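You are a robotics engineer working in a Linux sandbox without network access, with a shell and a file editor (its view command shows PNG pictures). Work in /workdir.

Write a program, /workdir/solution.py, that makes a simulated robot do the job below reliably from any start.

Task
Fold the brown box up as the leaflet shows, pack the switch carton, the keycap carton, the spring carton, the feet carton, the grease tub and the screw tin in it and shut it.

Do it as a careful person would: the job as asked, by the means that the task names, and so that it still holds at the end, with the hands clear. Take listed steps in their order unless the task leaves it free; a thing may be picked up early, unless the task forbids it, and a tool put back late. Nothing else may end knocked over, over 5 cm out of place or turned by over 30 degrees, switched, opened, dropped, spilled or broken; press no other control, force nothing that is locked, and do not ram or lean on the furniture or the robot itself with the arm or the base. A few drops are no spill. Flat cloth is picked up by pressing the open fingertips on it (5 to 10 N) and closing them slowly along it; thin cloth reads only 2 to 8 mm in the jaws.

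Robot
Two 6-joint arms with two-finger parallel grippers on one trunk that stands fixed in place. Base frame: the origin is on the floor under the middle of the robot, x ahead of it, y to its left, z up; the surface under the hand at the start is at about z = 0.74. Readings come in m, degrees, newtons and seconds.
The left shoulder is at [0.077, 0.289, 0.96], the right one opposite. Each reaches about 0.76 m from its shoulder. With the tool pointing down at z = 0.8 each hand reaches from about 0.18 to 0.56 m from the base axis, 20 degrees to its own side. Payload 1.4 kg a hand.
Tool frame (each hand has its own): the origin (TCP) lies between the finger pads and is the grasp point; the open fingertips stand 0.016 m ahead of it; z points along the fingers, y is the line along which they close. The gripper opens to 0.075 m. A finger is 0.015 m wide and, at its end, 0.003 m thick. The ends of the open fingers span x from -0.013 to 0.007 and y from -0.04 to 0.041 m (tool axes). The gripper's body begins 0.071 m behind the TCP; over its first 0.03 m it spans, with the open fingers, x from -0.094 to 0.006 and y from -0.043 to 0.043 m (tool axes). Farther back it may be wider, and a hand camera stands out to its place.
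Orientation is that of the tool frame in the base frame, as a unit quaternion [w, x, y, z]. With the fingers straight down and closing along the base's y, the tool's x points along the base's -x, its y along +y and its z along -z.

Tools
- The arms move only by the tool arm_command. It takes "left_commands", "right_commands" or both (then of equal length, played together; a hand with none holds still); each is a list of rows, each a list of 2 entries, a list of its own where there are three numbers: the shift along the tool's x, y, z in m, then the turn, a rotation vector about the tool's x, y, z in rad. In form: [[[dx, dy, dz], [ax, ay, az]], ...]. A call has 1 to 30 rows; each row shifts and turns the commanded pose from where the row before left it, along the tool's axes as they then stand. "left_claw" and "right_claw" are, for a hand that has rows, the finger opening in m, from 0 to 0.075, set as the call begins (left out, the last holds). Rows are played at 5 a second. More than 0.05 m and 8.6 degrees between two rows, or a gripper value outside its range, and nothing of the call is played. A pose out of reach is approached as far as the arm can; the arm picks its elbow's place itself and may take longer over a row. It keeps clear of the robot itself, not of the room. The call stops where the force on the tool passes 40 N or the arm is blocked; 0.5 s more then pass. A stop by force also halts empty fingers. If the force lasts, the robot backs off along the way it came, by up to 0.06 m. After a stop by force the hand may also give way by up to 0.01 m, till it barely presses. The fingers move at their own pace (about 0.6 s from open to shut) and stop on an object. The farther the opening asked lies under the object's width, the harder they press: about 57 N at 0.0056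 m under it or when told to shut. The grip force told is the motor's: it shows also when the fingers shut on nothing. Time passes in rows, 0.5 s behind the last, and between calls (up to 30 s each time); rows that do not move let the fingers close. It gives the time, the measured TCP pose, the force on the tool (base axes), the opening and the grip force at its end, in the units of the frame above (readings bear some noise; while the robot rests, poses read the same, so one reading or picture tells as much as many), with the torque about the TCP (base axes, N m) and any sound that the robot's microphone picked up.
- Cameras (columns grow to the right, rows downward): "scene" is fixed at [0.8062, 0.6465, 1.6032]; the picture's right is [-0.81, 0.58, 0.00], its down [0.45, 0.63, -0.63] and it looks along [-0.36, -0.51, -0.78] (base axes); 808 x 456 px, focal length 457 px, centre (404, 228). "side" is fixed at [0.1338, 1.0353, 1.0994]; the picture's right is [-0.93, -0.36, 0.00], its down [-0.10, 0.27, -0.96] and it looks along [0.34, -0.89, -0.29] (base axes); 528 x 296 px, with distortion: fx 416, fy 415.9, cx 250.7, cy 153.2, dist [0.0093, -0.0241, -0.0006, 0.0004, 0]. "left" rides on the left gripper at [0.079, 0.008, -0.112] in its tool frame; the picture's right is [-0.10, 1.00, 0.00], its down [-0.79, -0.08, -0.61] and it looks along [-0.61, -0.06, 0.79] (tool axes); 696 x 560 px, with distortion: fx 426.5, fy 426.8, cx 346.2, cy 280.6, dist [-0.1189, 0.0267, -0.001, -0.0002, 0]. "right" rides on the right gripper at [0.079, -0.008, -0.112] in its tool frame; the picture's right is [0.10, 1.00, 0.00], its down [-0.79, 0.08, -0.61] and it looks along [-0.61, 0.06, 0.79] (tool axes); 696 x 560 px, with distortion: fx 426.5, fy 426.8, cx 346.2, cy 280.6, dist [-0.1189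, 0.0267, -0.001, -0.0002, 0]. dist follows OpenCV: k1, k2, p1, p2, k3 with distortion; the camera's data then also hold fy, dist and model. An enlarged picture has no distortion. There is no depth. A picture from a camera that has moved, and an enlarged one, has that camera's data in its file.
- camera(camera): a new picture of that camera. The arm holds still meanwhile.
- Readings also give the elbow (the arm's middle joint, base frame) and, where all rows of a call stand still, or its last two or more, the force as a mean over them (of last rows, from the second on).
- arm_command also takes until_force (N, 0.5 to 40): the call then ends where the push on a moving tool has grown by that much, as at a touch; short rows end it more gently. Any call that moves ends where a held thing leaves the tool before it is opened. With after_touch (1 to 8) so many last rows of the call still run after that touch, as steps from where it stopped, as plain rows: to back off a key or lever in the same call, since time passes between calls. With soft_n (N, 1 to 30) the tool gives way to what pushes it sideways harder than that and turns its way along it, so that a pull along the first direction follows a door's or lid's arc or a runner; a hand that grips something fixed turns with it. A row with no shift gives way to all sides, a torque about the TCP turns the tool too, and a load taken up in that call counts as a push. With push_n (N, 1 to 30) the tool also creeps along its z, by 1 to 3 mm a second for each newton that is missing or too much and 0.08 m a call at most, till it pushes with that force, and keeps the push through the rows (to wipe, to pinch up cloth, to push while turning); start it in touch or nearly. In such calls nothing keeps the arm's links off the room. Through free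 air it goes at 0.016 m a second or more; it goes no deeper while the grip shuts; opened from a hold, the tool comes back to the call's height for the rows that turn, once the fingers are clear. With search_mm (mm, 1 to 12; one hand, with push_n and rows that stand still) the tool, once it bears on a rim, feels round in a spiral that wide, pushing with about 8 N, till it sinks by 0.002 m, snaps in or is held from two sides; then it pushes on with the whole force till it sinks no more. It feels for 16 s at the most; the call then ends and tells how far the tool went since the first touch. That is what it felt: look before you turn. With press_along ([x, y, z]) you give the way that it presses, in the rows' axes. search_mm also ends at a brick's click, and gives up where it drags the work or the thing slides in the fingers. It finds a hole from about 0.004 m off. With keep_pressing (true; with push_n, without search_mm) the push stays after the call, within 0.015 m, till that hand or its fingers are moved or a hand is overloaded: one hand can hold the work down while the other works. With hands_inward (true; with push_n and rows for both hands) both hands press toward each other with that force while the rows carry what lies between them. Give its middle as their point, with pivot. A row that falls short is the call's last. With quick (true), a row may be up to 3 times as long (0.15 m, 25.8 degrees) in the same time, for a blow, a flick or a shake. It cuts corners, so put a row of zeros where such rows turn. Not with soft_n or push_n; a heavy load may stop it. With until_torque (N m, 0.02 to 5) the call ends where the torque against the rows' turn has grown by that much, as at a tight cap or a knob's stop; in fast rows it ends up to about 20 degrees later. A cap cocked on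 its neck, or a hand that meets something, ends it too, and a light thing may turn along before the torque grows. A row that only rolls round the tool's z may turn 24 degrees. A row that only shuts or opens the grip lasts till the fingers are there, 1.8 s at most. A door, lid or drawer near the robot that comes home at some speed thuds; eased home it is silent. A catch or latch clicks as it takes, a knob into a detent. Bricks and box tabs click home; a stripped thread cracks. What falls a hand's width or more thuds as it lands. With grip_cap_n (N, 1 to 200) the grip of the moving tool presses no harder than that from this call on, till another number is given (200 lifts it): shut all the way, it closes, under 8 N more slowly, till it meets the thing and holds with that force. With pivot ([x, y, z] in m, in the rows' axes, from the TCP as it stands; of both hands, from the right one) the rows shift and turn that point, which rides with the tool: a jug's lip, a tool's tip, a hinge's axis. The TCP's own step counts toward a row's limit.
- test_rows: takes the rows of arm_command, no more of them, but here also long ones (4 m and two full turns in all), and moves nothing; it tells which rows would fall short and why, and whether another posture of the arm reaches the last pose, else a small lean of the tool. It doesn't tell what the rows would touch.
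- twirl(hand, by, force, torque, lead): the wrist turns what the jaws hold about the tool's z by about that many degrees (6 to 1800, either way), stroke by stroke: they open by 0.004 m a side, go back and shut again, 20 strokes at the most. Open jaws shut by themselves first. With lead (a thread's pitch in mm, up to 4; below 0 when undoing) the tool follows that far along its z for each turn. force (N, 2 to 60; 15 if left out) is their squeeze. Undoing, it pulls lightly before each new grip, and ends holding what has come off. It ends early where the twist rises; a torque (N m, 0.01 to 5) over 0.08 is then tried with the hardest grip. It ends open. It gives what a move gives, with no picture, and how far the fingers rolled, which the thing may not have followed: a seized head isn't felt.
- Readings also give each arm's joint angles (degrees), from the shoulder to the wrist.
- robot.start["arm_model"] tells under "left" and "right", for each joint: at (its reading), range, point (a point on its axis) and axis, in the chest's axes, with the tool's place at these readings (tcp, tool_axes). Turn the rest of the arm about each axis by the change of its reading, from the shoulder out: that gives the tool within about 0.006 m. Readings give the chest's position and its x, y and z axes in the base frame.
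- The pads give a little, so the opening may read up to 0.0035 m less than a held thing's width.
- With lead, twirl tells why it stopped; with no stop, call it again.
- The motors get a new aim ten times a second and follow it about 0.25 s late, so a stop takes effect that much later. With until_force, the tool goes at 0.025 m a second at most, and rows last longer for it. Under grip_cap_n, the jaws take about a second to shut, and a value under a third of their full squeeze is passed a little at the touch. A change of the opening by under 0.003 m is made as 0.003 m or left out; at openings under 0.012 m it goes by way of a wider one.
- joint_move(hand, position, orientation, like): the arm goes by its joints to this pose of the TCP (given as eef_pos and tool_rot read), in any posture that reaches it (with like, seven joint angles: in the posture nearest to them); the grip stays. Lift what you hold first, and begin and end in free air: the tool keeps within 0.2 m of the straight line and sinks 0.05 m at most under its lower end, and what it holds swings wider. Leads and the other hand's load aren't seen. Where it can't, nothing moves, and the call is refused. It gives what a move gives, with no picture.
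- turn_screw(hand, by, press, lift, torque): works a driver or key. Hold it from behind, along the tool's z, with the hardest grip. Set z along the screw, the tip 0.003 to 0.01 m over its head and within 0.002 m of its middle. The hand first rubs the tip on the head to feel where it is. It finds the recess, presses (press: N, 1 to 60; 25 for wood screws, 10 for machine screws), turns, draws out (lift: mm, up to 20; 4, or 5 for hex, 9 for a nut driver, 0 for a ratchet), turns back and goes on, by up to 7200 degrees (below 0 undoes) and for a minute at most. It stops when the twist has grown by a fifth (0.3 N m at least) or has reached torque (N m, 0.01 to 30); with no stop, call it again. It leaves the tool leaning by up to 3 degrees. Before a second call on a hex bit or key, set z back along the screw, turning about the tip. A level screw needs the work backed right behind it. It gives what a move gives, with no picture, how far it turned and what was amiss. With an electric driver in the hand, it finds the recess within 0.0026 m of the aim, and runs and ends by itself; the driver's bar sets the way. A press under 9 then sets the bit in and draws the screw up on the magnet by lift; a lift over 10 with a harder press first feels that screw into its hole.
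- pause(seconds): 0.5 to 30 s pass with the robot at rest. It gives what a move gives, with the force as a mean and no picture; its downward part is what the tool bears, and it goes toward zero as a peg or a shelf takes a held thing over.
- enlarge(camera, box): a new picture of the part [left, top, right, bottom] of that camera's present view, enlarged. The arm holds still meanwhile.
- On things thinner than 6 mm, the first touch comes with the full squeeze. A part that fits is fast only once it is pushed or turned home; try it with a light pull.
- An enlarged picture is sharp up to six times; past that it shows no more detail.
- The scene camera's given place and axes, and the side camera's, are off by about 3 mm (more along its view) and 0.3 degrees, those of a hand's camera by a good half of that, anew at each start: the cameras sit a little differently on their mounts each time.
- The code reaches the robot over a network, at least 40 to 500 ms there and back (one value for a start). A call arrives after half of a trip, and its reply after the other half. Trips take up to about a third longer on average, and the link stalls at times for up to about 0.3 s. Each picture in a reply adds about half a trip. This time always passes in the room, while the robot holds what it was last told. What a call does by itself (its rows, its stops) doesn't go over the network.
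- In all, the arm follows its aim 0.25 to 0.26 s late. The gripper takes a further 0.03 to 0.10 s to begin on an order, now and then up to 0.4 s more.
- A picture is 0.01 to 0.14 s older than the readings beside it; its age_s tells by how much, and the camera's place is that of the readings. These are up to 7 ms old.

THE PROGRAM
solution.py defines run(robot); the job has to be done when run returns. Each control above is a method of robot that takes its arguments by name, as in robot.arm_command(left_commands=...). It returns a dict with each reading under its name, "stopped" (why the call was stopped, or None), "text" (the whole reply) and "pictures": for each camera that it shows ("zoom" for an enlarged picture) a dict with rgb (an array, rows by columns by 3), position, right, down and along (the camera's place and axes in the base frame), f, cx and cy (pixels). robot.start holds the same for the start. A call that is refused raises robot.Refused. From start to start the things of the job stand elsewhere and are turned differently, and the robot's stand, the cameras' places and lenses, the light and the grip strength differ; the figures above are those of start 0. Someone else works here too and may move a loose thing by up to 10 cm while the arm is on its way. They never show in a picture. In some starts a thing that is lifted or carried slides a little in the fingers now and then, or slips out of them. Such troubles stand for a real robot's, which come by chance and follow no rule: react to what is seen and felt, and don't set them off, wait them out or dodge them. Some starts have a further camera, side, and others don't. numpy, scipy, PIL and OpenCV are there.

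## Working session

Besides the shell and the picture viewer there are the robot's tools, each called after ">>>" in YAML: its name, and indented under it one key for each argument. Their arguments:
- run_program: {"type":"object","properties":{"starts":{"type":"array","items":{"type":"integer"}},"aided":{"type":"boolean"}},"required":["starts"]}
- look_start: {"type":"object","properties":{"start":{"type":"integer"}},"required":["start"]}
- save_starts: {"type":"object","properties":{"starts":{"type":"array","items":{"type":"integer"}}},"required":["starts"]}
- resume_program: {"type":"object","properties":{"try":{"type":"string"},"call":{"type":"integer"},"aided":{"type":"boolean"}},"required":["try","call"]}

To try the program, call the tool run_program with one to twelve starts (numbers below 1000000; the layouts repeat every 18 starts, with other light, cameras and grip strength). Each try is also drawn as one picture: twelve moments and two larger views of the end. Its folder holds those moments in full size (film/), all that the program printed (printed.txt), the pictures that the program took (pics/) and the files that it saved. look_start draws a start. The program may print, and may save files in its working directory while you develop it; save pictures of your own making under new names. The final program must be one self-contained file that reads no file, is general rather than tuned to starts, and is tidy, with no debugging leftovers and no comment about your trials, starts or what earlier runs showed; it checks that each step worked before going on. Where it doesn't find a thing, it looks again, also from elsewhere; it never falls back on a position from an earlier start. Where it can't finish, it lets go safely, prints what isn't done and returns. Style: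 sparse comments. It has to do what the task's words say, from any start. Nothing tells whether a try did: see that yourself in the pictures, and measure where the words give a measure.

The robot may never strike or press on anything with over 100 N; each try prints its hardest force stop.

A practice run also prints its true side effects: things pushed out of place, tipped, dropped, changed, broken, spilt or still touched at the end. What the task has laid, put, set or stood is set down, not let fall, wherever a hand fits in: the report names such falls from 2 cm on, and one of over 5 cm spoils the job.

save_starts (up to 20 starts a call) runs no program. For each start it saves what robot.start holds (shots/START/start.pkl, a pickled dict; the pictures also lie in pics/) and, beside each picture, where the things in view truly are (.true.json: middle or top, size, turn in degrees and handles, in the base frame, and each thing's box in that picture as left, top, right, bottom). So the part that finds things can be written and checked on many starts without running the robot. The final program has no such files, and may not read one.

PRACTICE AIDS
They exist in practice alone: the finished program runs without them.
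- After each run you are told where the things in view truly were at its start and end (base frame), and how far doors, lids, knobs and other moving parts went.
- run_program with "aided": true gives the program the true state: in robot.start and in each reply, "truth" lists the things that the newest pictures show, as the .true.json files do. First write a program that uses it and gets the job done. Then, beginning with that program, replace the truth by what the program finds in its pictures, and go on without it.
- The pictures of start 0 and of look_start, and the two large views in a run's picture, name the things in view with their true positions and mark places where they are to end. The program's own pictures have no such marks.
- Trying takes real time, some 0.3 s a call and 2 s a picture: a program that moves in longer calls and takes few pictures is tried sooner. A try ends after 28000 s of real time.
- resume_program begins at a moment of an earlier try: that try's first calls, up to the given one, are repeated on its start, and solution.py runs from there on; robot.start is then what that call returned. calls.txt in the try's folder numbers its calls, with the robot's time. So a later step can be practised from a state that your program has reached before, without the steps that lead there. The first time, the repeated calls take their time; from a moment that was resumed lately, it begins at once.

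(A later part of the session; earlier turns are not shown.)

```bash
cd /workdir && cat job.py
```

```text
# ---------------------------------------------------------------- moving about

FAR = 0.64
PLATFORM = np.array([0.163, 0.0, 0.865])
KEEP, SAG, CREEP = 0.6, 2.0, 5.5
LEVERS = np.array([0.5, 0.5, 0.4, 0.25, 0.25, 0.22])


def leaning(degrees, toward, y):
    """Tool axes: fingers down but leaning so that they point toward a compass angle; y is the closing line's angle."""
    heading = rot(EZ, toward) @ EX
    return rot(np.cross(heading, EZ), degrees) @ frame(-EZ, rot(EZ, y) @ EX)


def at(point, R, tip=TIP):
    """The tool pose that puts its point tip at a point given in mm."""
    return pose(np.asarray(point, float) / 1000 - R @ tip, R)


def crease(box, name):
    """A crease's frame: x across the flat panel, y along the crease from its middle, z out of the parent's inner face."""
    parent, point, axis, outline = PANELS[name]
    middle = point + axis * ((outline - point) @ axis).mean()
    return box.panels()[parent] @ pose(middle, np.column_stack([np.cross(EZ, axis), -axis, EZ]))


def width(name):
    _, point, axis, outline = PANELS[name]
    return 1000 * ((outline - point) @ np.cross(EZ, axis)).max()


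def polar(r, degrees, along=0.0):
    return np.array([r * math.cos(math.radians(degrees)), along, r * math.sin(math.radians(degrees))])


def astride(degrees, lean, flip):
    """Tool axes in a crease's frame, with the fingers flat along a panel folded that far."""
    z, x = -polar(1, degrees), flip * EY
    return np.column_stack([x, np.cross(z, x), z]) @ turn_about(0 * EY, EY, math.radians(lean))[:3, :3]


def corner(lean, y=0.0):
    """The point of the fingertip that leads when the hand leans."""
    return TIP + [-0.005 * np.clip(lean / 10, -1, 1), y / 1000, 0]


def settled(rest, held, seconds):
    """Where a crease springs back to after being held folded."""
    return max(rest, rest + (KEEP * held - SAG - rest) * (1 - math.exp(-seconds / CREEP)))


def sweep(turn):
    """About how far the hand goes when the joints turn that much."""
    return np.abs(turn * LEVERS).max()


def stride(a, b, step):
    return list(np.linspace(a, b, math.ceil(sweep(b - a) / step + 1e-9) + 1)[1:])


def card_gap(box, points, names):
    least, frames = 1.0, box.panels()
    for name in names:
        outline = PANELS[name][3]
        p = apply(inv(frames[name]), points)
        edge = np.roll(outline, -1, 0) - outline
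        normal = np.c_[edge[:, 1], -edge[:, 0]] / np.linalg.norm(edge, axis=1)[:, None]
        beside = (p[:, :2] @ normal.T - (outline[:, :2] * normal).sum(1)).max(1)
        least = min(least, np.hypot(np.maximum(beside, 0), p[:, 2]).min() - CARD / 2)
    return least


class Worker:
    """Knows where the box is and keeps the arms clear of it, of the room and of each other."""

    def __init__(self, robot):
        self.rig = Rig(robot)
        self.left, self.right = self.rig.left, self.rig.right
        self.box = Box(x=0.45, y=0.2)
        self.stock = 0.04
        self.loose, self.packed = {}, {}
        self.weight = None
        self.locked = set()
        self.chance = np.random.default_rng(0)

    def other(self, arm):
        return self.rig.arms[OTHER[arm.name]]

    def gap(self, arm, q, opening, box=None, touched=(), other=None):
        """The least room round an arm, in m; the fingers may meet what touched names."""
        box = box or self.box
        fingers, body, bones = arm.cloud(q, opening)
        hand = np.r_[fingers, body]
        other = self.other(arm).hull() if other is None else other
        gaps = [body[:, 2].min() - TABLE, fingers[:, 2].min() - TABLE + 0.014 * ("table" in touched) + ("edge" in touched),
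                bones[:, 2].min() - BONE - TABLE, (hand - PLATFORM)[:, [0, 2]].max(1).min(),
                np.maximum(FAR + 0.45 * (hand[:, 2] - TABLE) - hand[:, 0], -0.08 - hand[:, 1]).min(),
                np.maximum(hand[:, 1] + 0.02, hand[:, 2] - TABLE - self.stock).min() if "board" not in touched else 1.0,
                card_gap(box, body, NAMES), card_gap(box, bones, NAMES) - BONE,
                card_gap(box, fingers, [name for name in NAMES if name not in touched]),
                cKDTree(bones[:12]).query(body)[0].min() - BONE - 0.008]
        for tree, radius in other:
            gaps += [tree.query(hand[::4])[0].min() - radius - 0.016, tree.query(bones)[0].min() - radius - BONE - 0.02]
        gaps += [thing.gap(points) for things, points in ((self.loose, hand), (self.packed, apply(inv(box.frame), hand)))
                 for name, thing in things.items() if name not in touched]
        self.why = int(np.argmin(gaps))
        return min(gaps)

    def choose(self, options, touched, what, avoid=None):
        """The best of options (cost, arm, way, [(pose, opening, box), ...]) that is within reach and clear.

        avoid stands in for the other arm's present hull."""
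        ranked = []
        for cost, arm, way, keys in options:
            room = 15.0
            for T, _, _ in keys:
                room = min(room, arm.room(arm.joints(T)))
                if room < 3:
                    break
            else:
                ranked.append((cost - 0.5 * room, len(ranked), arm, way, keys))
        best = (np.inf, None, None)
        hulls = {arm: self.other(arm).hull() if avoid is None else avoid for arm in (self.left, self.right)}
        for cost, _, arm, way, keys in sorted(ranked):
            if cost >= best[0]:
                break
            gap = 0.012
            for T, opening, box in keys:
                gap = min(gap, self.gap(arm, arm.joints(T), opening, box, touched, hulls[arm]))
                if gap < 0.003:
                    break
            else:
                best = min(best, (cost + 1500 * (0.012 - gap), arm, way), key=lambda b: b[0])
        if best[1] is None:
            raise NoWay(f"no hand gets at {what}")
        log('choose', what, best[1].name, str(best[2])[:40], round(best[0], 1), 'of', len(ranked))
        return best[1:]

    def route(self, arm, goal, opening):
        """Postures that lead to a goal, keeping more room the farther they are from both ends."""
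        other = self.other(arm).hull()
        ends = [(q, self.gap(arm, q, opening, other=other)) for q in (arm.want, goal)]
        room = min(3, arm.room(arm.want), arm.room(goal)) - 0.1

        def clear(q):
            needed = min([0.025] + [gap - 0.002 + 0.12 * sweep(q - end) for end, gap in ends])
            return arm.room(q) > room and self.gap(arm, q, opening, other=other) >= needed

        def grow(tree, q):
            way = min(tree, key=lambda way: np.linalg.norm((way[-1] - q) * LEVERS))
            steps = list(itertools.takewhile(clear, stride(way[-1], q, 0.016)))
            tree += [way + [step] for step in steps[::-3]]
            return way + steps[-1:]

        trees, home = [[[arm.want]], [[goal]]], arm.joints(self.home(arm))
        for n in range(500):
            via = self.chance.dirichlet([0.5] * 3) @ [arm.want, goal, home] + self.chance.normal(size=6) * 0.12 / LEVERS ** 0.7
            ways = [grow(trees[n % 2], via if n else goal)]
            ways.append(grow(trees[1 - n % 2], ways[0][-1]))
            if np.allclose(ways[0][-1], ways[1][-1]):
                corners = ways[n % 2] + ways[1 - n % 2][-2::-1]
                break
        else:
            raise Trouble(f"the {arm.name} hand has no free way")
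        path = [corners.pop(0)]
        while corners:
            last = next(i for i in range(len(corners))[::-1] if i == 0 or all(map(clear, stride(path[-1], corners[i], 0.016))))
            path += stride(path[-1], corners[last], 0.028) + [corners[last]]
            del corners[:last + 1]
        return path[1:]

    def travel(self, arm, T, claw=None):
        """Through free air to a pose."""
        if arm.adrift:
            self.rig.swing(arm, arm.now)
        path = self.route(arm, arm.plan([T])[0], max(arm.claw, claw or 0))
        self.rig.play({arm: path}, {} if claw is None else {arm: claw})

    def approach(self, arm, aim, **spreads):
        """Travels to the pose and opening that aim() gives, and looks at the box from there."""
        before = self.box
        self.travel(arm, *aim())
        self.look(arm, **spreads)
        if apart(before, self.box) > 0.02:
            raise Trouble("the box has moved")

    def withdraw(self, arm, by=0.045):
        """Draws the hand back along its fingers, as far as the arm can."""
        path = line(arm.goal, arm.goal @ pose(-by * EZ), 0.012)
        path = list(itertools.takewhile(lambda T: arm.room(arm.joints(T)) > 1, path))
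        if path:
            self.rig.play({arm: path})

    def home(self, arm):
        return pose([0.27, 0.42, 0.96] if arm is self.left else [0.30, -0.22, 0.95], leaning(0, 0, 90))

    def pause(self, seconds):
        self.rig.call("pause", seconds=seconds)

    # ------------------------------------------------------------ looking

    def find_blank(self):
        for _ in range(3):
            scene = self.rig.picture("scene")
            self.box, report = fit([scene], seek_box(scene, Box(x=0.45, y=0.2)), dict(x=0.01, y=0.01, yaw=2), [None], (4, 3, 2, 2))
            log('blank', share(report), tally(report), [round(self.box[k], 3) for k in PLACE[:3]])
            if share(report) > 0.45:
                return
            self.rest(self.left)
            self.rest(self.right)
        raise Trouble("the blank isn't seen")

    def survey(self):
        """Finds the blank, and by it how far the arms and cameras truly are from where they read."""
        rig = self.rig
        for arm in (self.right, self.left):
            rig.swing(arm, self.home(arm))
        self.find_blank()
        centre = pose([self.box["x"], self.box["y"], TABLE])
        stations = {
            self.left: [((-30, 130, 130), 0, 0, 0), ((-60, -10, 70), 0, 0, 10), ((-90, -20, 70), 35, 200, 20),
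                        ((-50, -60, 130), 10, 0, 90), ((-20, 30, 90), 35, -80, 45), ((-30, 30, 80), 45, 0, 90),
                        ((-40, 40, 110), 10, 0, 160), ((-30, 90, 90), 0, 0, 90)],
            self.right: [((-80, -200, 130), 0, 0, 140), ((-50, -150, 120), 10, 60, 130), ((-30, -90, 80), 20, 60, 180),
                         ((-20, -30, 100), 40, 60, 150), ((-40, -60, 80), 35, 60, 70), ((-60, -120, 110), 30, 60, 220)]}
        views = {}
        for arm, places in stations.items():
            views[arm] = []
            for point, *angles in places:
                T = centre @ at(point, leaning(*angles))
                if arm.room(arm.joints(T)) > 3 and self.gap(arm, arm.joints(T), OPEN) > 0.035:
                    self.travel(arm, T, OPEN)
                    views[arm].append(rig.picture(arm.name))
            self.travel(arm, self.home(arm))
            arm.mount = fit_mount(views[arm], arm.mount, arm.opening)
            for view in list(views[arm]):
                view.T = arm.true(view.q) @ arm.mount
                seek_camera(view, self.box)
                report = fit([view], self.box, {}, [(0.015, 3, view.T[:3, 3] + 0.15 * view.T[:3, 2])], (12, 8, 5, 3, 2, 2))[1]
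                log(arm.name, 'view', round(share(report), 2), report[0, 1].sum())
                if share(report) < 0.6 or report[0, 1].sum() < 40:
                    views[arm].remove(view)
        before = self.box
        self.find_blank()
        if apart(before, self.box) > 0.006:
            raise Trouble("the blank has moved")
        if min(map(len, views.values())) < 2:
            raise Trouble("the hands' cameras don't show the blank")
        self.calibrate(views)

    def calibrate(self, views):
        """Finds the joints' zero errors and the blank's place that together explain the hand cameras' views."""
        box, B = self.box, self.box.frame
        spread = np.radians([1, 1.5, 2, 3, 2, 3])
        points = apply(inv(B), edge_points(box)[0] + EZ * CARD / 2)
        seen = {view: seen_edges(view, box, view.T) for arm in views for view in views[arm]}

        def placed(x):
            return box.but(x=box["x"] + 0.005 * x[0], y=box["y"] + 0.005 * x[1], yaw=box["yaw"] + 0.4 * x[2])

        def misses(x):
            out, moved = [x], apply(placed(x).frame, points)
            for arm, zero in zip(views, x[3:].reshape(2, 6) * spread):
                for view in views[arm]:
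                    index, _, uv, normal = seen[view]
                    miss = ((view.pixels(moved[index], arm.chain.forward(view.q + zero) @ arm.mount) - uv) * normal).sum(1)
                    out.append(miss * 1.5 / math.sqrt(len(miss)) * (1 + np.mean(miss ** 2) / 16) ** -0.3)
            return np.concatenate(out)

        result = least_squares(misses, np.zeros(15))
        log('calibration', result.x, 'px', np.array([np.linalg.norm(m) / 1.5 for m in np.split(result.fun[15:], np.cumsum([len(s[0]) for s in seen.values()])[:-1])]))
        self.box = placed(result.x)
        for arm, zero in zip(views, result.x[3:].reshape(2, 6) * spread):
            arm.zero = zero
        view = self.overview()
        view.T = self.box.frame @ inv(B) @ view.T
        report = fit([view], self.box, {}, [(0.004, 0.3, self.box.frame[:3, 3])])[1]
        self.rig.fixed["scene"].T = view.T @ inv(view.told) @ self.rig.fixed["scene"].told
        log('scene', share(report))

    def overview(self):
        corners = np.concatenate([apply(T, PANELS[name][3]) for name, T in self.box.panels().items()])
        middle = (corners.min(0) + corners.max(0)) / 2
        return self.rig.picture("scene", middle, 1.7 * np.linalg.norm(corners - middle, axis=1).max())

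    def look(self, arm=None, **spreads):
        """Finds the box and its creases anew, given how unsure they are; corrects the arm's idea of its pose, too."""
        free = {name: 2 for name in NAMES[1:] if self.box[name] and name not in self.locked}
        free.update(dict(x=0.006, y=0.006, yaw=2.0), **spreads)
        place = {key: free[key] for key in PLACE if key in free}
        sure = [name for name in NAMES if all(free.get(crease, 0) < 8 for crease in lineage(name))]
        views, loose = [self.overview()], [None]
        box, report = fit(views, self.box, place, loose, (20, 12, 8, 5, 3, 2), sure)
        if share(report, sure) < 0.55:
            other, found = fit(views, seek_box(views[0], self.box, 0.11, 30), place, loose, (8, 5, 3, 2), sure)
            if share(found, sure) > 0.55 and tally(found, sure)[0] > max(40, 1.2 * tally(report, sure)[0]):
                box = other
            elif share(report, sure) < 0.4:
                box = self.box
        if arm:
            arm.fix = np.eye(4)
            views.append(self.rig.picture(arm.name))
            loose.append((0.002, 0.5, arm.now[:3, 3]))
        starts = [view.T for view in views]
        self.box, report = fit_folds(views, box, free, loose)
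        astray = {name: 10 for name in NAMES if free.get(name, 8) < 8
                  and tally(report, offspring(name))[1] > 12 and share(report, offspring(name)) < 0.35}
        if astray:
            log('astray', astray)
            for view, T in zip(views, starts):
                view.T = T
            self.box, report = fit_folds(views, box, dict(free, **astray), loose)
        if arm:
            arm.fix = views[1].T @ inv(starts[1])
        check(self, views, report, spreads, arm)
        if tally(report)[1] > 30 and share(report) < 0.35:
            self.box = box
            raise Trouble("the box doesn't look as expected")
        return report

    def weigh(self, arm, spots, force, avoid=None):
        """Holds the box down by pressing shut fingers on it at one of the spots (panel, x, y in mm), clear of avoid."""
        def tool(way, lift=0.0):
            (_, x, y), *angles = way
            return self.box.frame @ at((x, y, 1.5 + lift), leaning(*angles))

        touched = [spot[0] for spot in spots] + ["table"]
        if self.weight is arm:
            if self.gap(arm, arm.q, 0, touched=touched, other=avoid) > 0.005:
                return
            self.unweigh()
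        away = apply(self.box.frame, np.r_[spots[0][1:], 0] / 1000) - arm.chain.points[0]
        heading = round(math.degrees(math.atan2(away[1], away[0])) - self.box["yaw"])
        ways = itertools.product(spots, (0, 15, 25, 35, 45), heading + np.array([0, -30, 30, -60, 60]), heading + np.arange(-180, 180, 45))
        options = [(2 * spots.index(way[0]) + 0.1 * abs(way[1] - 25), arm, way, [(tool(way, lift), 0, self.box) for lift in (0, 40)])
                   for way in ways]
        way = self.choose(options, touched, "a place to hold the box down", avoid)[1]
        arm.contact = TIP
        self.travel(arm, tool(way, 40), 0.0)
        self.rig.move(arm, tool(way, 8), tool(way), step=0.008)
        self.rig.press(arm, -min(force, 0.05 / np.linalg.norm(arm.give(EZ))) * EZ, 4)
        self.weight = arm

    def unweigh(self):
        arm, self.weight = self.weight, None
        if arm:
            self.rig.press(arm, 0 * EZ, 4)
            self.rig.move(arm, shifted(arm.goal, 0.04 * EZ), step=0.015)

    def rest(self, arm):
        """Takes an arm out of the way, to where it hides least of the box from the scene camera."""
        if self.weight is arm:
            self.unweigh()
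        scene, s = self.rig.fixed["scene"], 1 if arm is self.left else -1
        uv = scene.pixels(edge_points(self.box)[0])

        def cost(option):
            scene.hidden[:] = 0
            scene.hide(arm.solids(arm.joints(option[1])))
            return option[0] - scene.shows(uv).mean()

        places = [(0.0, self.home(arm)), (0.02, pose([0.06, s * 0.53, 0.96], leaning(0, 0, 90 + 90 * s))),
                  (0.2, pose([0.22, s * 0.16, 0.99], leaning(0, 0, 90 - 40 * s)))]
        places = [place for place in places if self.gap(arm, arm.joints(place[1]), arm.claw) > 0.03] or places
        self.travel(arm, min(places, key=cost)[1])
```

```bash
cd /workdir && cat fold.py
```

```text
# ---------------------------------------------------------------- folding

WALLED = {"near": 90, "far": 90, "front": 90, "rim": 82, "inner": 98, "near front ear": 90, "far front ear": 90}
STATIONS = {"near side": (0.385, 0.215, 22), "ears": (0.388, 0.21, -10), "front": (0.385, 0.19, -6), "roll": (0.39, 0.115, 1),
            "near wing": (0.42, 0.105, 12), "far wing": (0.375, 0.125, 50), "packing": (0.38, 0.1, -4)}
EDGE = 0.274


def stationed(box, station):
    return box.but(zip(PLACE, STATIONS[station] + (0, 0, 0)))


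def apart(a, b):
    """About how far a corner of the base lies from its place in another state."""
    return math.hypot(a["x"] - b["x"], a["y"] - b["y"]) + 0.13 * math.radians(abs(a["yaw"] - b["yaw"]))


def blend(a, b, u):
    return a.but({key: a[key] + u * (b[key] - a[key]) for key in a})


def tipped(box, degrees, hinge="back"):
    """The box tipped about a crease so that its front rises, or for less than 0 about its front crease."""
    rise = PANELS[hinge][1][1] * math.sin(math.radians(abs(degrees)))
    return box.but({hinge: box[hinge] + max(degrees, 0)}, roll=-degrees, z=rise)


def bent(box, name, by):
    """The box with a panel turned further; creases in a row share the turn."""
    names = lineage(name)[:-1] if name in ("inner", "tuck") else [name]
    return box.but({name: box[name] + by / len(names) for name in names})


def spread(box):
    """How wide the jaws that cradle the lid can be, with the lower finger above the table."""
    return 0.004 * round(np.interp(box["back"] + box["lid"], (35, 75), (8, 17)))


def face(box, name, r, off=0.0):
    """The point of a panel's outer face r (mm) from the middle of its crease, or off (mm) outside it."""
    return apply(crease(box, name), (polar(r, box[name]) + polar(1.5 + off, box[name] - 90)) / 1000)


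class Grasp:
    """A hand's hold on a panel by its faces: r from the crease, along it, slanting toward its end."""

    def __init__(self, name, r, along, slant, flip, inset=0.0):
        self.name, self.r, self.along, self.slant, self.flip, self.inset = name, r, along, slant, flip, inset

    def like(self, box, T, inset):
        """This hold with the hand turned as at pose T."""
        grasps = [Grasp(self.name, self.r, self.along, slant, flip, inset) for slant in range(-30, 31, 5) for flip in (1, -1)]
        return max(grasps, key=lambda grasp: np.trace(grasp.tool(box)[:3, :3].T @ T[:3, :3]))

    def __repr__(self):
        return str((self.r, self.along, self.slant, self.flip))

    def tool(self, box, back=0.0, aside=0.0):
        degrees = box[self.name]
        return crease(box, self.name) @ at(polar(self.r, degrees, self.along) + polar(aside - self.inset, degrees - 90),
                                           astride(degrees, self.flip * self.slant, self.flip), TIP + EZ * back / 1000)


def wall_grasps(name):
    r, inset = (22, 3.5) if name == "front" else (33, 0.0)
    return [(0.1 * abs(slant) + 0.03 * abs(along), Grasp(name, r, along, slant, flip, inset))
            for along in (0, -25, 25, -45, 45) for slant in (0, 10, -10, 20, -20, 30, -30) for flip in (1, -1)]


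class Folder(Worker):
    def __init__(self, robot):
        super().__init__(robot)
        self.holds = {}

    def inland(self, along=0.0):
        """How far a point of the near crease lies from the table's edge, in mm."""
        scene = self.rig.fixed["scene"]
        return 1000 * (apply(scene.told @ inv(scene.T) @ crease(self.box, "near"), along / 1000 * EY)[0] - EDGE)

    def drag(self):
        """Presses the shut left fingers on the flat base and slides the blank till its near side juts over the table's edge."""
        rig, arm = self.rig, self.left
        for _ in range(6):
            if abs(self.inland() - 19) < 7:
                return
            shift = np.array([(19 - self.inland()) / 1000, max(0.2 - self.box["y"], 0), 0])
            moved = self.box.but(x=self.box["x"] + shift[0], y=self.box["y"] + shift[1])

            def tool(way, lift=0.0):
                return self.box.frame @ at((way[0], 50, 1.5 + lift), leaning(0, 0, way[1]))

            options = [(-0.1 * way[0], arm, way, [(tool(way, lift), 0, self.box) for lift in (0, 40)] + [(shifted(tool(way), shift), 0, moved)])
                       for way in itertools.product((0, -30, -60), range(0, 360, 30))]
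            way = self.choose(options, ("base", "near", "table"), "the base")[1]
            arm.contact = TIP
            self.travel(arm, tool(way, 40), 0.0)
            rig.move(arm, tool(way, 8), tool(way), step=0.008)
            rig.press(arm, -11 * EZ, 4)
            rig.press(arm, 4.7 * unit(shift) - 11 * EZ, 3)
            rig.move(arm, shifted(tool(way), 1.1 * shift), step=0.008)
            state(self, arm)
            rig.press(arm, -11 * EZ, 3)
            rig.press(arm, 0 * EZ, 3)
            rig.move(arm, shifted(arm.goal, 0.04 * EZ), step=0.015)
            self.box = moved
            self.look(arm, x=0.015, y=0.015, yaw=5)
        raise Trouble("the blank doesn't slide")

    def hook(self):
        """With the near side jutting over the table's edge, one fingertip bears on its crease while the other lifts it from below."""
        rig, arm, rest = self.rig, self.left, max(self.box["near"], 0.0)

        def tool(way, opening, degrees, lift=0.0):
            along, lean, flip = way[:3]
            return crease(self.box, "near") @ at((-3, along, 1.5 + lift), astride(degrees, lean, flip), corner(lean, -flip * opening / 2))

        def jaws(first):
            """The openings that pass the side's edge and that meet it."""
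            return min((polar(50, rest)[0] + 13) / polar(1, first)[2], 74), 4.5 + polar(50, 90 - first + rest)[0]

        options = []
        for way in itertools.product(range(-60, 61, 15), (0, 10, -10, 20, -20, 30), (1, -1), (60, 66, 72, 82), (140, 136, 132, 127)):
            (first, last), (wide, narrow) = way[3:], jaws(way[3])
            if 8 < self.inland(way[0]) < 30 and 17 < 90 - first + rest < 46:
                keys = [(tool(way, wide, first, lift), wide / 1000, self.box) for lift in (0, 40)]
                keys += [(tool(way, narrow, last), narrow / 1000, self.box.but(near=rest + last - first))]
                options.append((0.2 * abs(way[1]) + abs(self.inland(way[0]) - 19) - 0.7 * (last - first), arm, way, keys))
        way = self.choose(options, ("near", "base", "edge"), "the near side's edge")[1]
        (first, last), (wide, narrow) = way[3:], jaws(way[3])
        arm.contact = corner(way[1], -way[2] * wide / 2)
        self.approach(arm, lambda: (tool(way, wide, first, 55), wide / 1000), near=3)
        rig.move(arm, tool(way, wide, first, 7), step=0.012)
        rig.settle(arm)
        rig.move(arm, tool(way, wide, first), step=0.003)
        rig.press(arm, -9 * EZ, 4)
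        tilt(self, arm, "near")
        rig.play({arm: [tool(way, narrow, first)] * 8}, {arm: 0.0}, grip_cap_n=4)
        narrow = 1000 * arm.opening
        arm.contact = corner(way[1], -way[2] * narrow / 2)
        tilt(self, arm, "near"); snap(self, 'shut')
        for degrees in np.linspace(first, last, 4)[1:]:
            rig.move(arm, tool(way, narrow, degrees), degrees=3, claw=0.0)
            tilt(self, arm, "near"); snap(self, f'{degrees:.0f}')
        self.pause(16)
        self.box["near"] = settled(rest, rest + last - first, 16)
        rig.move(arm, tool(way, narrow, 100), degrees=4)
        rig.play({arm: [tool(way, 72, 100)] * 3}, {arm: 0.072}, grip_cap_n=200)
        rig.press(arm, 0 * EZ, 4)
        rig.move(arm, tool(way, 72, 100, 10), tool(way, 72, 95, 55), step=0.015)
        self.look(arm, near=8)

    def grips(self, arm):
        return arm.opening > 0.001 and self.rig.reply[arm.name + "_grasp_force"] > 0.8

    def pinch(self, grasps, plans, aheads=(0,), arms=None, spots=None, avoid=None, also=()):
        """Takes a panel by its faces, so that one of the plans (cost, states of the box) can follow.

        grasps holds (cost, grasp); the hand may come at a low panel steeper, by one of aheads (degrees).
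        With spots, the other hand first holds the box down at one of them."""
        rig, name = self.rig, grasps[0][1].name

        def onset(grasp, ahead, back):
            turned, sine = self.box.but({name: self.box[name] + ahead}), math.sin(math.radians(ahead))
            if abs(grasp.slant) > 50:
                return shifted(grasp.tool(turned, back), -self.box.panels()[name][:3, 2] * grasp.r * sine / 1000), 0.024 + 0.0004 * ahead
            return grasp.tool(turned, back - 0.6 * max(ahead - 31, 0), 0.5 * (grasp.r + width(name)) * sine), 0.024 + 0.0004 * ahead

        options = [(cost + more + 0.25 * ahead, arm, (grasp, ahead, plan),
                    [onset(grasp, ahead, back) + (self.box,) for back in (40, 0)] + [(grasp.tool(box), CARD, box) for box in plan])
                   for arm in arms or (self.left, self.right) for cost, grasp in grasps for more, plan in plans for ahead in aheads]
        if grasps[0][1].inset:
            also = ("rim", "inner", "near front ear", "far front ear")
        while True:
            arm, (grasp, ahead, plan) = self.choose(options, (name,) + also, f"the {name} panel", [] if spots else avoid)
            try:
                if spots:
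                    poses = [onset(grasp, ahead, back)[0] for back in (40, 0)] + [grasp.tool(box, back) for box in plan for back in (0, 45)]
                    self.weigh(self.other(arm), spots, 9, arm.hull(poses) + arm.hull())
                break
            except NoWay:
                options = [option for option in options if (option[2][0].slant, option[2][0].flip) != (grasp.slant, grasp.flip)]
        arm.contact = TIP
        self.approach(arm, lambda: onset(grasp, ahead, 40), **{name: 3})
        rig.move(arm, onset(grasp, ahead, 0)[0], step=0.012)
        self.box = bent(self.box, name, ahead)
        shut = grasp.tool(self.box)
        self.holds[arm] = grasp
        rig.play({arm: line(arm.goal, shut, 0.008) + [shut] * 3}, {arm: 0.0}, grip_cap_n=200)
        state(self, arm)
        self.check_holds()
        return arm, plan

    def check_holds(self):
        for arm, grasp in self.holds.items():
            if not self.grips(arm) or arm.opening > 0.007 + 0.002 * grasp.inset:
                raise Trouble(f"the {arm.name} hand has no hold on the {grasp.name} panel")

    def steer(self, arms, box, pushes=None, step=0.01, degrees=4.0):
        """Brings the box to a new state by the panels that these arms hold."""
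        n = 2
        for arm in arms:
            ends = [self.holds[arm].tool(blend(self.box, box, u)) for u in np.linspace(0, 1, 5)]
            n = max(n, math.ceil(sum(len(line(A, B, step / 10, degrees / 10)) for A, B in zip(ends[:-1], ends[1:])) / 10))
        states = [blend(self.box, box, (i + 1) / n) for i in range(n)]
        self.rig.play({arm: list(map(self.holds[arm].tool, states)) for arm in arms}, {}, pushes)
        self.box = Box(box)
        self.check_holds()

    def release(self, arm):
        self.rig.press(arm, 0 * EZ, 4)
        self.rig.grip(arm, 0.026 + 0.002 * self.holds.pop(arm).inset)
        self.withdraw(arm)

    def carry(self, arm, place):
        """Slides the box by the wall that an arm holds, lifting it a little."""
        goal = self.box.but({key: place[key] for key in PLACE})
        self.rig.press(arm, -3 * EZ, 3)
        self.holds[arm].r += 1000 * np.clip((arm.now - arm.goal)[2, 3], -0.003, 0.008)
        if apart(self.box, goal) > 0.01:
            self.rig.press(arm, 1.5 * EZ, 2)
            self.steer([arm], goal, step=0.006, degrees=2)
            for _ in range(3):
                self.rig.track(arm, arm.goal, [(EX, -2.5, 2.5), (EY, -2.5, 2.5), (EZ, 1.5, 1.5)])
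            state(self, arm)
            self.rig.press(arm, -1 * EZ, 3)

    def bring(self, station, within=0.015):
        """Draws the box to a station by whichever wall a hand gets at."""
        walls = ["front"] if "front" in self.locked else []
        walls += [name for name in ("near", "far") if self.box[name] > 65]
        for _ in range(3):
            goal = stationed(self.box, station)
            if apart(self.box, goal) < within:
                return
            plans = [(40 * (1 - part), [blend(self.box, goal, u * part) for u in (0.5, 1)]) for part in (1, 0.5)]
            for name in walls:
                with contextlib.suppress(NoWay):
                    arm, plan = self.pinch(wall_grasps(name), plans)
                    break
            else:
                raise NoWay("no hand gets at the box")
            self.carry(arm, plan[1])
            self.release(arm)
            self.look(arm)
            self.rest(arm)

    def hold(self, arm, station, force=10):
        """The arm holds the box down at a station: the left by the near side, the right by the finished front wall."""
        if arm not in self.holds:
            self.bring(station, 0.06)
            placed = stationed(self.box, station)
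            if arm is self.right:
                grasps = wall_grasps("front")
                states = [tipped(placed, -16)] + [stationed(self.box, name) for name in ("near wing", "far wing", "packing")]
            else:
                best, states = (0, [tipped(placed, 21, "lid")]) if station == "ears" else (20, [tipped(placed, 14), stationed(placed, "roll")])
                grasps = [(0.6 * abs(slant - best), Grasp("near", 33, -42, slant, flip)) for slant in (20, 15, 10, 0) for flip in (1, -1)]
            self.pinch(grasps, [(0, states)], arms=[arm])
        before = self.box
        self.carry(arm, stationed(self.box, station))
        self.rig.press(arm, -force * EZ, 4)
        if self.box is not before:
            self.look()

    def overbend(self, arm, name, to, rest):
        """Holds a pinched panel far over till its crease has given, and brings it back to where it will stay."""
        self.steer([arm], self.box.but({name: to}), {arm: 0 * EZ}, degrees=3)
        snap(self, f'{name} {to}', 1000 * apply(inv(self.box.frame), arm.now[:3, 3]), 0.3); state(self, arm)
        self.pause(18)
        self.steer([arm], self.box.but({name: max(settled(rest, to, 99), 70)}), degrees=6)
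        self.box[name] = settled(rest, to, 99)

    def lever(self):
        """The left hand tips the blank, so that the right can take the flat far side by its front ear and turn it up."""
        left, right, ear = self.left, self.right, "far front ear"
        self.hold(left, "ears", 0)
        flat = self.box
        self.steer([left], tipped(flat, 21, "lid"), degrees=2)
        self.look(roll=3, pitch=2, z=0.004, front=3, back=3, lid=3, far=3, **{ear: 3})
        grasps = [(0.1 * abs(slant + 10), Grasp(ear, 38, 0, slant, flip)) for slant in range(-30, 11, 5) for flip in (1, -1)]
        plans = [(0.5 * (85 - to) + 0.1 * by, [self.box.but({ear: by}, far=a) for a in (to / 2, to)]) for to in (85, 75, 65) for by in (10, 25)]
        up = self.pinch(grasps, plans, (10, 20, 30), [right])[1][-1]
        self.steer([right], self.box.but({ear: up[ear]}, far=up["far"]), degrees=3)
< truncated lines 286-359 >
...sign(crease(self.box, name)[2, 1])
                grasps = [(0.2 * abs(lean), Grasp(name, r, 8 * up, -up * (90 + lean), flip))
                          for r in (42, 38, 33) for lean in (0, 10, -10, -20, -30) for flip in (1, -1)]
                self.bend(name, grasps, 83, (152, 148, 144), (0, 14, 24), spots=[("inner", across * x, -172) for x in (75, 40, 0, -40)])
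        self.rest(self.left)
        self.rest(self.right)

    def front(self):
        """The left hand tips the box so that the right can take the flat front by its faces and raise it."""
        rig, left, right = self.rig, self.left, self.right
        if self.box["front"] > 30:
            return
        self.hold(left, "front", 0)
        flat = self.box
        self.steer([left], tipped(flat, 14), {left: 1.0 * EZ}, degrees=2)
        self.look(roll=3, pitch=2, z=0.004, front=2, back=3)
        flat = flat.but({key: self.box[key] for key in ("x", "y", "yaw")})
        grasps = [(0.1 * abs(slant) + 0.05 * abs(along), Grasp("inner", 30, along, slant, flip))
                  for along in (0, -20, 20, -40, 40) for slant in (0, 15, -15, 30, -30) for flip in (1, -1)]
        plans = [(-1.0 * less, [flat.but(front=40, rim=3, inner=7), flat.but(front=90, inner=less)]) for less in (0, -6, -12, -18)]
        half, up = self.pinch(grasps, plans, (20, 27, 34), [right])[1]
        right.contact = TIP + 0.037 * EZ
        self.steer([left, right], half, {left: -12 * EZ, right: 3 * half.panels()["front"][:3, 2]})
        for u in np.minimum(np.arange(1, 33) / 18, 1):
            box = blend(half, up, u)
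            rig.track(right, self.holds[right].tool(box), [(box.panels()["front"][:3, 2], 0, 7)], share=0.4)
        self.box = up
        snap(self, 'front up', size=0.4); state(self, left); state(self, right)
        self.steer([right], up.but(front=settled(0, 90, 99)), {right: 0 * EZ, left: -12 * EZ})
        right.contact = TIP
        self.release(right)
        self.rest(right)
        self.look(front=8, rim=3, inner=8)
        if self.box["front"] < 30:
            raise Trouble("the front wall won't stay up")

    def roll(self):
        """A finger rolls the inner wall over the ears, with the other finger behind the front wall."""
        rig, arm = self.rig, self.right

        def begin():
            return self.box["front"] + self.box["rim"] + self.box["inner"]

        def shape(slope):
            front, rim = (np.interp(slope, (min(begin(), 114), 115, 165, 180, 225, 270), values) for values in (
                (self.box["front"], 90, 90, 86, 88, 90), (self.box["rim"], 14, 58, 70, 85, 90)))
            return self.box.but(front=front, rim=rim, inner=slope - front - rim)

        def hand(slope):
            return [np.interp(slope, (50, 130, 180, 200, 225, 240), values) for values in (
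                (42, 30, 22, 18, 7, 0), (27, 27, 29, 30, 35, 39), (0.01, 0.05, 0.05, 0.045, 0.037, 0.031))]

        def tool(way, slope, back=0.0):
            (along, slant, flip), (lean, r, opening), box = way, hand(slope), shape(slope)
            point = polar(r, box["inner"], along) + polar(1.5 + back, box["inner"] - 90)
            R = box.frame[:3, :3] @ rot(EX, lean) @ rot(EY, slant) @ frame(-EZ, flip * EY)
            return at(1000 * apply(crease(box, "inner"), point / 1000), R, TIP + EY * flip * opening / 2)

        options = [(0.1 * abs(way[1]) + 0.05 * abs(way[0]), arm, way,
                    [(tool(way, slope), hand(slope)[2], shape(slope)) for slope in (begin(), 115, 165, 200, 240)])
                   for way in itertools.product((0, -15, 15, 30), (0, -10, 10, -20), (1, -1))]
        way = self.choose(options, ("front", "rim", "inner", "near front ear", "far front ear"), "the inner wall")[1]
        self.approach(arm, lambda: (tool(way, begin(), 20) @ pose(-0.02 * EZ), hand(begin())[2]), front=3, rim=3, inner=3)
        rig.move(arm, tool(way, begin(), 12), tool(way, begin(), 4), step=0.008)
        inward = self.box.frame[:3, 1]
        for slope in np.r_[np.arange(begin() + 5, 163, 5.5), np.arange(165, 241, 3.75)]:
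            least, most = (np.interp(slope, (130, 160, 175, 230), values) for values in ((0, 0, -2, -2), (2, 1, 0, 1)))
            arm.contact = TIP + EY * way[2] * arm.opening / 2
            rig.track(arm, tool(way, slope), [(inward, least, most), (EZ, -8 if slope < 222 else -3, 2)], hand(slope)[2], 0.4)
            if slope in (195,): state(self, arm); snap(self, f'{slope:.0f}', (0, -70, 30), 0.25)
        self.box = shape(270)
        return Grasp("front", 17, way[0] * crease(self.box, "front")[:3, 1] @ self.box.frame[:3, 0], 0, 1).like(self.box, arm.goal, 3.5)

    def lock(self, grasp):
        """Squeezes the inner wall over the base, then lets it sink till its tabs click into their slots."""
        rig, arm = self.rig, self.right
        arm.contact, rig.clicks = TIP, 0
        for pull in (3, 6, 9):
            rig.play({arm: [grasp.tool(self.box, 0, -9)] * 2}, pushes={arm: pull * EZ})
            rig.play({arm: [grasp.tool(self.box, 0, -4)] + [grasp.tool(self.box)] * 4}, {arm: 0.0}, grip_cap_n=200)
            state(self, arm)
            if arm.opening < 0.0125:
                break
            rig.grip(arm, 0.028)
        for _ in range(3):
            rig.press(arm, 0 * EZ)
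            rig.grip(arm, 0.0, 6, grip_cap_n=10)
            rig.press(arm, -18 * EZ, 4)
            rig.grip(arm, 0.0, 2, grip_cap_n=200)
            state(self, arm); snap(self, 'down', (0, -70, 30), 0.25)
            if rig.clicks >= 2:
                break
        self.holds[arm] = grasp

    def wall(self):
        """Makes the double front wall."""
        self.front()
        self.hold(self.left, "roll")
        self.lock(self.roll())
        for arm in (self.right, self.left):
            self.release(arm)
            self.rest(arm)
        self.box.update(WALLED)
        if self.rig.clicks < 2:
            self.look(front=15, rim=15, inner=15)
            if self.box["front"] + self.box["rim"] + self.box["inner"] < 262:
                raise Trouble("the tabs are not in their slots")
            self.box.update(WALLED)
        self.locked.update(WALLED)
        self.look()

    def back(self):
        """The right hand tips the box by its front wall, so that the left can take the flat lid by its tuck and raise it."""
        left, right = self.left, self.right
        if self.box["back"] + self.box["lid"] > 45:
            return
        self.hold(right, "roll", 2)
        flat = self.box
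        self.steer([right], tipped(flat, -16), degrees=2)
        self.look(roll=3, pitch=2, z=0.004, back=3, lid=3, tuck=3)
        flat = flat.but({key: self.box[key] for key in ("x", "y", "yaw")})
        grasps = [(0.1 * abs(slant) + 0.05 * abs(along), Grasp("tuck", 24, along, slant, flip))
                  for along in (0, -25, 25, -50, 50) for slant in (0, 15, -15, 30, -30, 45, -45) for flip in (1, -1)]
        plans = [(90 - to, [flat.but(back=35, lid=8, tuck=6), flat.but(back=to, lid=12, tuck=8), flat.but(back=42, lid=to - 22, tuck=4)])
                 for to in (88, 82, 76)]
        avoid = right.hull([right.goal, self.holds[right].tool(flat)])
        half, up, bowed = self.pinch(grasps, plans, (10, 17, 24, 31), [left], avoid=avoid)[1]
        self.steer([left, right], half, {right: -10 * EZ, left: half.panels()["back"][:3, :3] @ (0, 1.5, 0.8)})
        self.steer([left], up, {left: up.panels()["back"][:3, :3] @ (0, 2, 0.7)})
        self.pause(14)
        snap(self, 'back up', (0, 100, 50), 0.5); state(self, left); state(self, right)
        self.steer([left], bowed, {left: bowed.panels()["lid"][:3, :3] @ (0, -3, 0.8)})
        self.pause(14)
        self.steer([left], up.but(back=settled(0, up["back"], 99) - 10, lid=settled(0, bowed["lid"], 99) - 3, tuck=2), {left: 0 * EZ})
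        self.release(left)
        self.rest(left)
        self.look(back=8, lid=8, tuck=4)
        if self.box["back"] + self.box["lid"] < 45:
            raise Trouble("the lid won't stay up")

    def wings(self):
        for name in ("near wing", "far wing"):
            if name not in self.locked:
                self.hold(self.right, name)
                top = np.sign(crease(self.box, name)[:3, 1] @ self.box.panels()["lid"][:3, 1])
                grasps = [(0.3 * abs(slant - 75), Grasp(name, 36, 62 * top, -slant * top, top)) for slant in range(65, 101, 5)]
                self.bend(name, grasps, 86, (160, 155, 150), (0, 15, 30, 38, 45), dict(tuck=-30), also=("lid", "tuck"))
                self.rest(self.left)

    def tuck(self):
        """Bends the tuck only so far that it will still press on the inner wall and keep the lid shut."""
        if self.box["tuck"] > 50:
            return
        self.hold(self.right, "near wing")
        loose = self.box
        grasps = [(0.1 * abs(slant) + 0.05 * abs(along), Grasp("tuck", 24, along, slant, flip))
                  for along in (0, -25, 25) for slant in (0, 15, -15, 30, -30) for flip in (1, -1)]
        plans = [(0.3 * (35 - slope + less), [loose.but(back=slope - 10, lid=10, tuck=114), bent(loose, "lid", -less).but(tuck=66)])
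                 for slope in (35, 27, 20, 14) for less in (0, 12, 24)]
        arm, (low, free) = self.pinch(grasps, plans, (0, 10, 20), [self.left])
        self.steer([arm], low, degrees=3)
        snap(self, 'tuck', (0, 150, 50), 0.5); state(self, arm)
        self.pause(14)
        self.steer([arm], free, degrees=4)
        self.release(arm)
        self.rest(arm)
        self.look(back=8, lid=8, tuck=8)
        if self.box["tuck"] < 50:
            raise Trouble("the tuck won't stay folded")

    def poke(self, point, lean, way, opening=0.0):
        """The pose in which the front finger touches a point, leaning toward the box's back; way is slant and flip."""
        R = self.box.frame[:3, :3] @ rot(EX, lean) @ rot(EY, way[0]) @ frame(-EZ, way[1] * EY)
        return at(1000 * point, R, TIP - EY * way[1] * opening / 2)

    def prop(self):
        """The right hand plants its shut fingers on the table against the front, so that the box can't slide that way."""
        arm = self.right

        def tool(way, off):
            return self.poke(apply(self.box.frame, np.array([0, -86 - off, off - 1.5]) / 1000), way[2], way)

        options = [(0.1 * abs(way[0]) + 0.3 * abs(way[2] - 50), arm, way, [(tool(way, off), 0, self.box) for off in (35, 2)])
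                   for way in itertools.product((0, 15, -15, 30, -30), (1, -1), (40, 50, 58))]
        way = self.choose(options, ("table", "base", "front"), "the foot of the box")[1]
        arm.contact = TIP
        self.approach(arm, lambda: (tool(way, 35), 0.0))
        self.rig.move(arm, tool(way, 6), tool(way, 0), step=0.008)
        self.rig.press(arm, -9 * EZ, 4)
        self.weight = arm

    def cradle(self, way, box, off=0.0):
        """The pose with one fingertip on the lid and the other, if the hand can lean that far, behind the back wall."""
        upper = face(box, "lid", 67 - 10 * math.cos(math.radians(box["lid"])), off)
        span = (upper - face(box, "back", 43, off)) @ box.frame[:3, :3]
        return self.poke(upper, -min(way[2], math.degrees(math.atan2(span[2], -span[1]))), way, spread(box))

    def lower(self):
        """The left hand rights the back wall, then leads the wings in between the sides."""
        rig, arm, loose = self.rig, self.left, self.box
        corners = [loose] + [loose.but(back=max(back, loose["back"]), lid=max(lid, loose["lid"]))
                             for back, lid in ((68, 48), (90, 32), (90, 32), (90, 68), (90, 68))]
        states = [blend(a, b, (i + 1) / n) for a, b, n in zip(corners, corners[1:], (12, 8, 4, 14, 3)) for i in range(n)]
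        options = [(0.2 * abs(way[0]) + 0.5 * abs(way[2] - 66), arm, way,
                    [(self.cradle(way, loose, 15), spread(loose), loose)]
                    + [(self.cradle(way, box), spread(box), box) for box in states[::4] + [loose.but(back=90, lid=90, tuck=90)]])
                   for way in itertools.product((0, 10, -10, 20, -20, 30, -30), (1, -1), (56, 60, 66))]
        way = self.choose(options, ("lid", "back"), "the lid's back")[1]
        arm.contact = TIP
        self.travel(arm, self.cradle(way, loose, 15), spread(loose))
        rig.move(arm, self.cradle(way, loose), step=0.008)
        for i, box in enumerate(states):
            rig.track(arm, self.cradle(way, box), [(-loose.frame[:3, 1], 0, np.interp(box["lid"], (55, 68), (4, 1))), (EZ, -5, 3)], spread(box))
            if i in (23,): snap(self, f'lower {i}', (0, 50, 60), 0.3); state(self, arm)
        self.box = states[-1]
        return way

    def insert(self, hold):
        """A right fingertip folds the tuck while the left hand lowers it in behind the inner wall."""
        rig, left, right = self.rig, self.left, self.right
        self.unweigh()

        def tool(way, box, off=0.0):
            return self.poke(face(box, "tuck", 27, off), 45, way)

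        def course():
            return self.box.but(lid=68, tuck=112), self.box.but(lid=78, tuck=102)

        options = [(0.1 * abs(way[0]), right, way, [(tool(way, self.box, 25), 0, self.box)] + [(tool(way, box), 0, box) for box in course()])
                   for way in itertools.product((0, 10, -10, 20, -20), (1, -1))]
        way = self.choose(options, ("tuck", "lid", "rim", "inner", "front"), "the tuck")[1]
        self.approach(right, lambda: (tool(way, self.box, 25), 0.0), lid=4, tuck=4)
        folded, entered = course()
        inward = self.box.frame[:3, 1]
        rig.move(right, tool(way, self.box, 4), step=0.006)
        for a, b, n in ((self.box, folded, 10), (folded, folded, 3), (folded, entered, 6)):
            for u in np.arange(1, n + 1) / n:
                box = blend(a, b, u)
                rig.track(right, tool(way, box), [(inward, 0, 6), (EZ, -3, 2)], share=0.7)
                rig.track(left, self.cradle(hold, box), [(inward, *[inward @ left.push] * 2), (EZ, -9, 2)])
            if a is b: snap(self, 'tucking', (0, -40, 60), 0.25); state(self, right); state(self, left)
        self.box = entered
        rig.play({right: [right.goal] * 4}, pushes={right: 0 * EZ, left: left.push * EZ})
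        self.withdraw(right, 0.025)
        for u in np.linspace(0, 1, 8):
            rig.track(left, self.cradle(hold, entered.but(lid=78 + 10 * u)), [(EZ, -10, 2)])
        self.box = entered.but(lid=90, tuck=90)
        state(self, left)
        self.pause(15)
        rig.press(left, 0 * EZ, 4)
        self.withdraw(left)

    def shut(self):
        if self.box["back"] + self.box["lid"] > 176:
            return
        self.bring("packing", 0.03)
        self.prop()
        self.insert(self.lower())
        self.rest(self.left)
        self.rest(self.right)
        self.pause(10)
        self.look(back=3, lid=10, tuck=4)
        if self.box["back"] + self.box["lid"] < 176:
            raise Trouble("the lid doesn't stay shut")
```

```bash
cd /workdir && sed -n 284,362p fold.py
```

```text
        up = self.pinch(grasps, plans, (10, 20, 30), [right])[1][-1]
        self.steer([right], self.box.but({ear: up[ear]}, far=up["far"]), degrees=3)
        snap(self, 'far up', size=0.4); state(self, left); state(self, right)
        self.pause(12)
        self.steer([right], self.box.but({ear: settled(0, up[ear], 99)}, far=settled(0, up["far"], 14)))
        self.release(right)
        self.rest(right)
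        self.steer([left], self.box.but({key: flat[key] for key in PLACE}, back=0, lid=5), degrees=3)
        self.release(left)
        self.look(left, far=8, lid=5, **{ear: 5})

    def side(self, name, station):
        """Raises a side wall and bends it over so far that it stays upright."""
        for _ in range(8):
            rest = self.box[name]
            if rest > 83:
                return
            upright = self.box.but({name: 90})
            placed = stationed(upright, station)
            course = [upright, blend(upright, placed, 0.5), placed]
            plans = [(1.5 * (153 - to), course + [placed.but({name: a}) for a in (120, to)]) for to in (153, 150, 146)]
            if rest < 45 or apart(upright, placed) > 0.015:
                plans += [(40, course), (50, course[:2])]
            try:
                if rest < 25:
                    raise NoWay("too low to pinch")
                arm, plan = self.pinch(wall_grasps(name), plans, (5, 15, 25, 32, 40) if rest < 70 else (0,), [self.left])
            except NoWay:
                if rest > 60:
                    self.bring(station)
                elif name == "near":
                    self.drag()
                    self.hook()
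                else:
                    self.lever()
                continue
            self.steer([arm], self.box.but({name: 90}), {arm: -3 * EZ})
            self.carry(arm, plan[-1])
            self.overbend(arm, name, plan[-1][name], rest)
            self.release(arm)
            # The flat front and back have pushed the ears outward.
            ears = offspring(name)[1:]
            self.box.update({ear: -13 for ear in ears})
            self.look(arm, **{crease: 5 for crease in [name] + ears})
        raise Trouble(f"the {name} side won't stay up")

    def sides(self):
        self.side("near", "near side")
        save(self, 'near')
        self.side("far", "ears")

    def bend(self, name, grasps, least, angles, aheads=(0,), yields=(), **more):
        """Bends a standing panel far over, so that it springs back to least degrees or more."""
        for _ in range(4):
            rest = self.box[name]
            if rest >= least:
                break
            plans = [(angles[0] - to, [self.box.but(yields if a > 125 else (), **{name: a}) for a in np.linspace(max(rest, aheads[-1]), to, 5)])
                     for to in angles]
            arm, plan = self.pinch(grasps, plans, aheads, [self.left], **more)
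            self.overbend(arm, name, plan[-1][name], rest)
            self.release(arm)
            self.look(arm, **{name: 8})
        if self.box[name] < least - 4:
            raise Trouble(f"the {name} won't stay folded")
        self.locked.add(name)

    def ears(self):
        for side, across in (("near", 1), ("far", -1)):
            names = [name for name in offspring(side)[1:] if name not in self.locked]
            if names and self.weight is None:
                self.bring("ears")
            for name in names:
                if self.weight is None or name == names[0]:
                    self.rest(self.left)
                up = np.sign(crease(self.box, name)[2, 1])
                grasps = [(0.2 * abs(lean), Grasp(name, r, 8 * up, -up * (90 + lean), flip))
                          for r in (42, 38, 33) for lean in (0, 10, -10, -20, -30) for flip in (1, -1)]
                self.bend(name, grasps, 83, (152, 148, 144), (0, 14, 24), spots=[("inner", across * x, -172) for x in (75, 40, 0, -40)])
```

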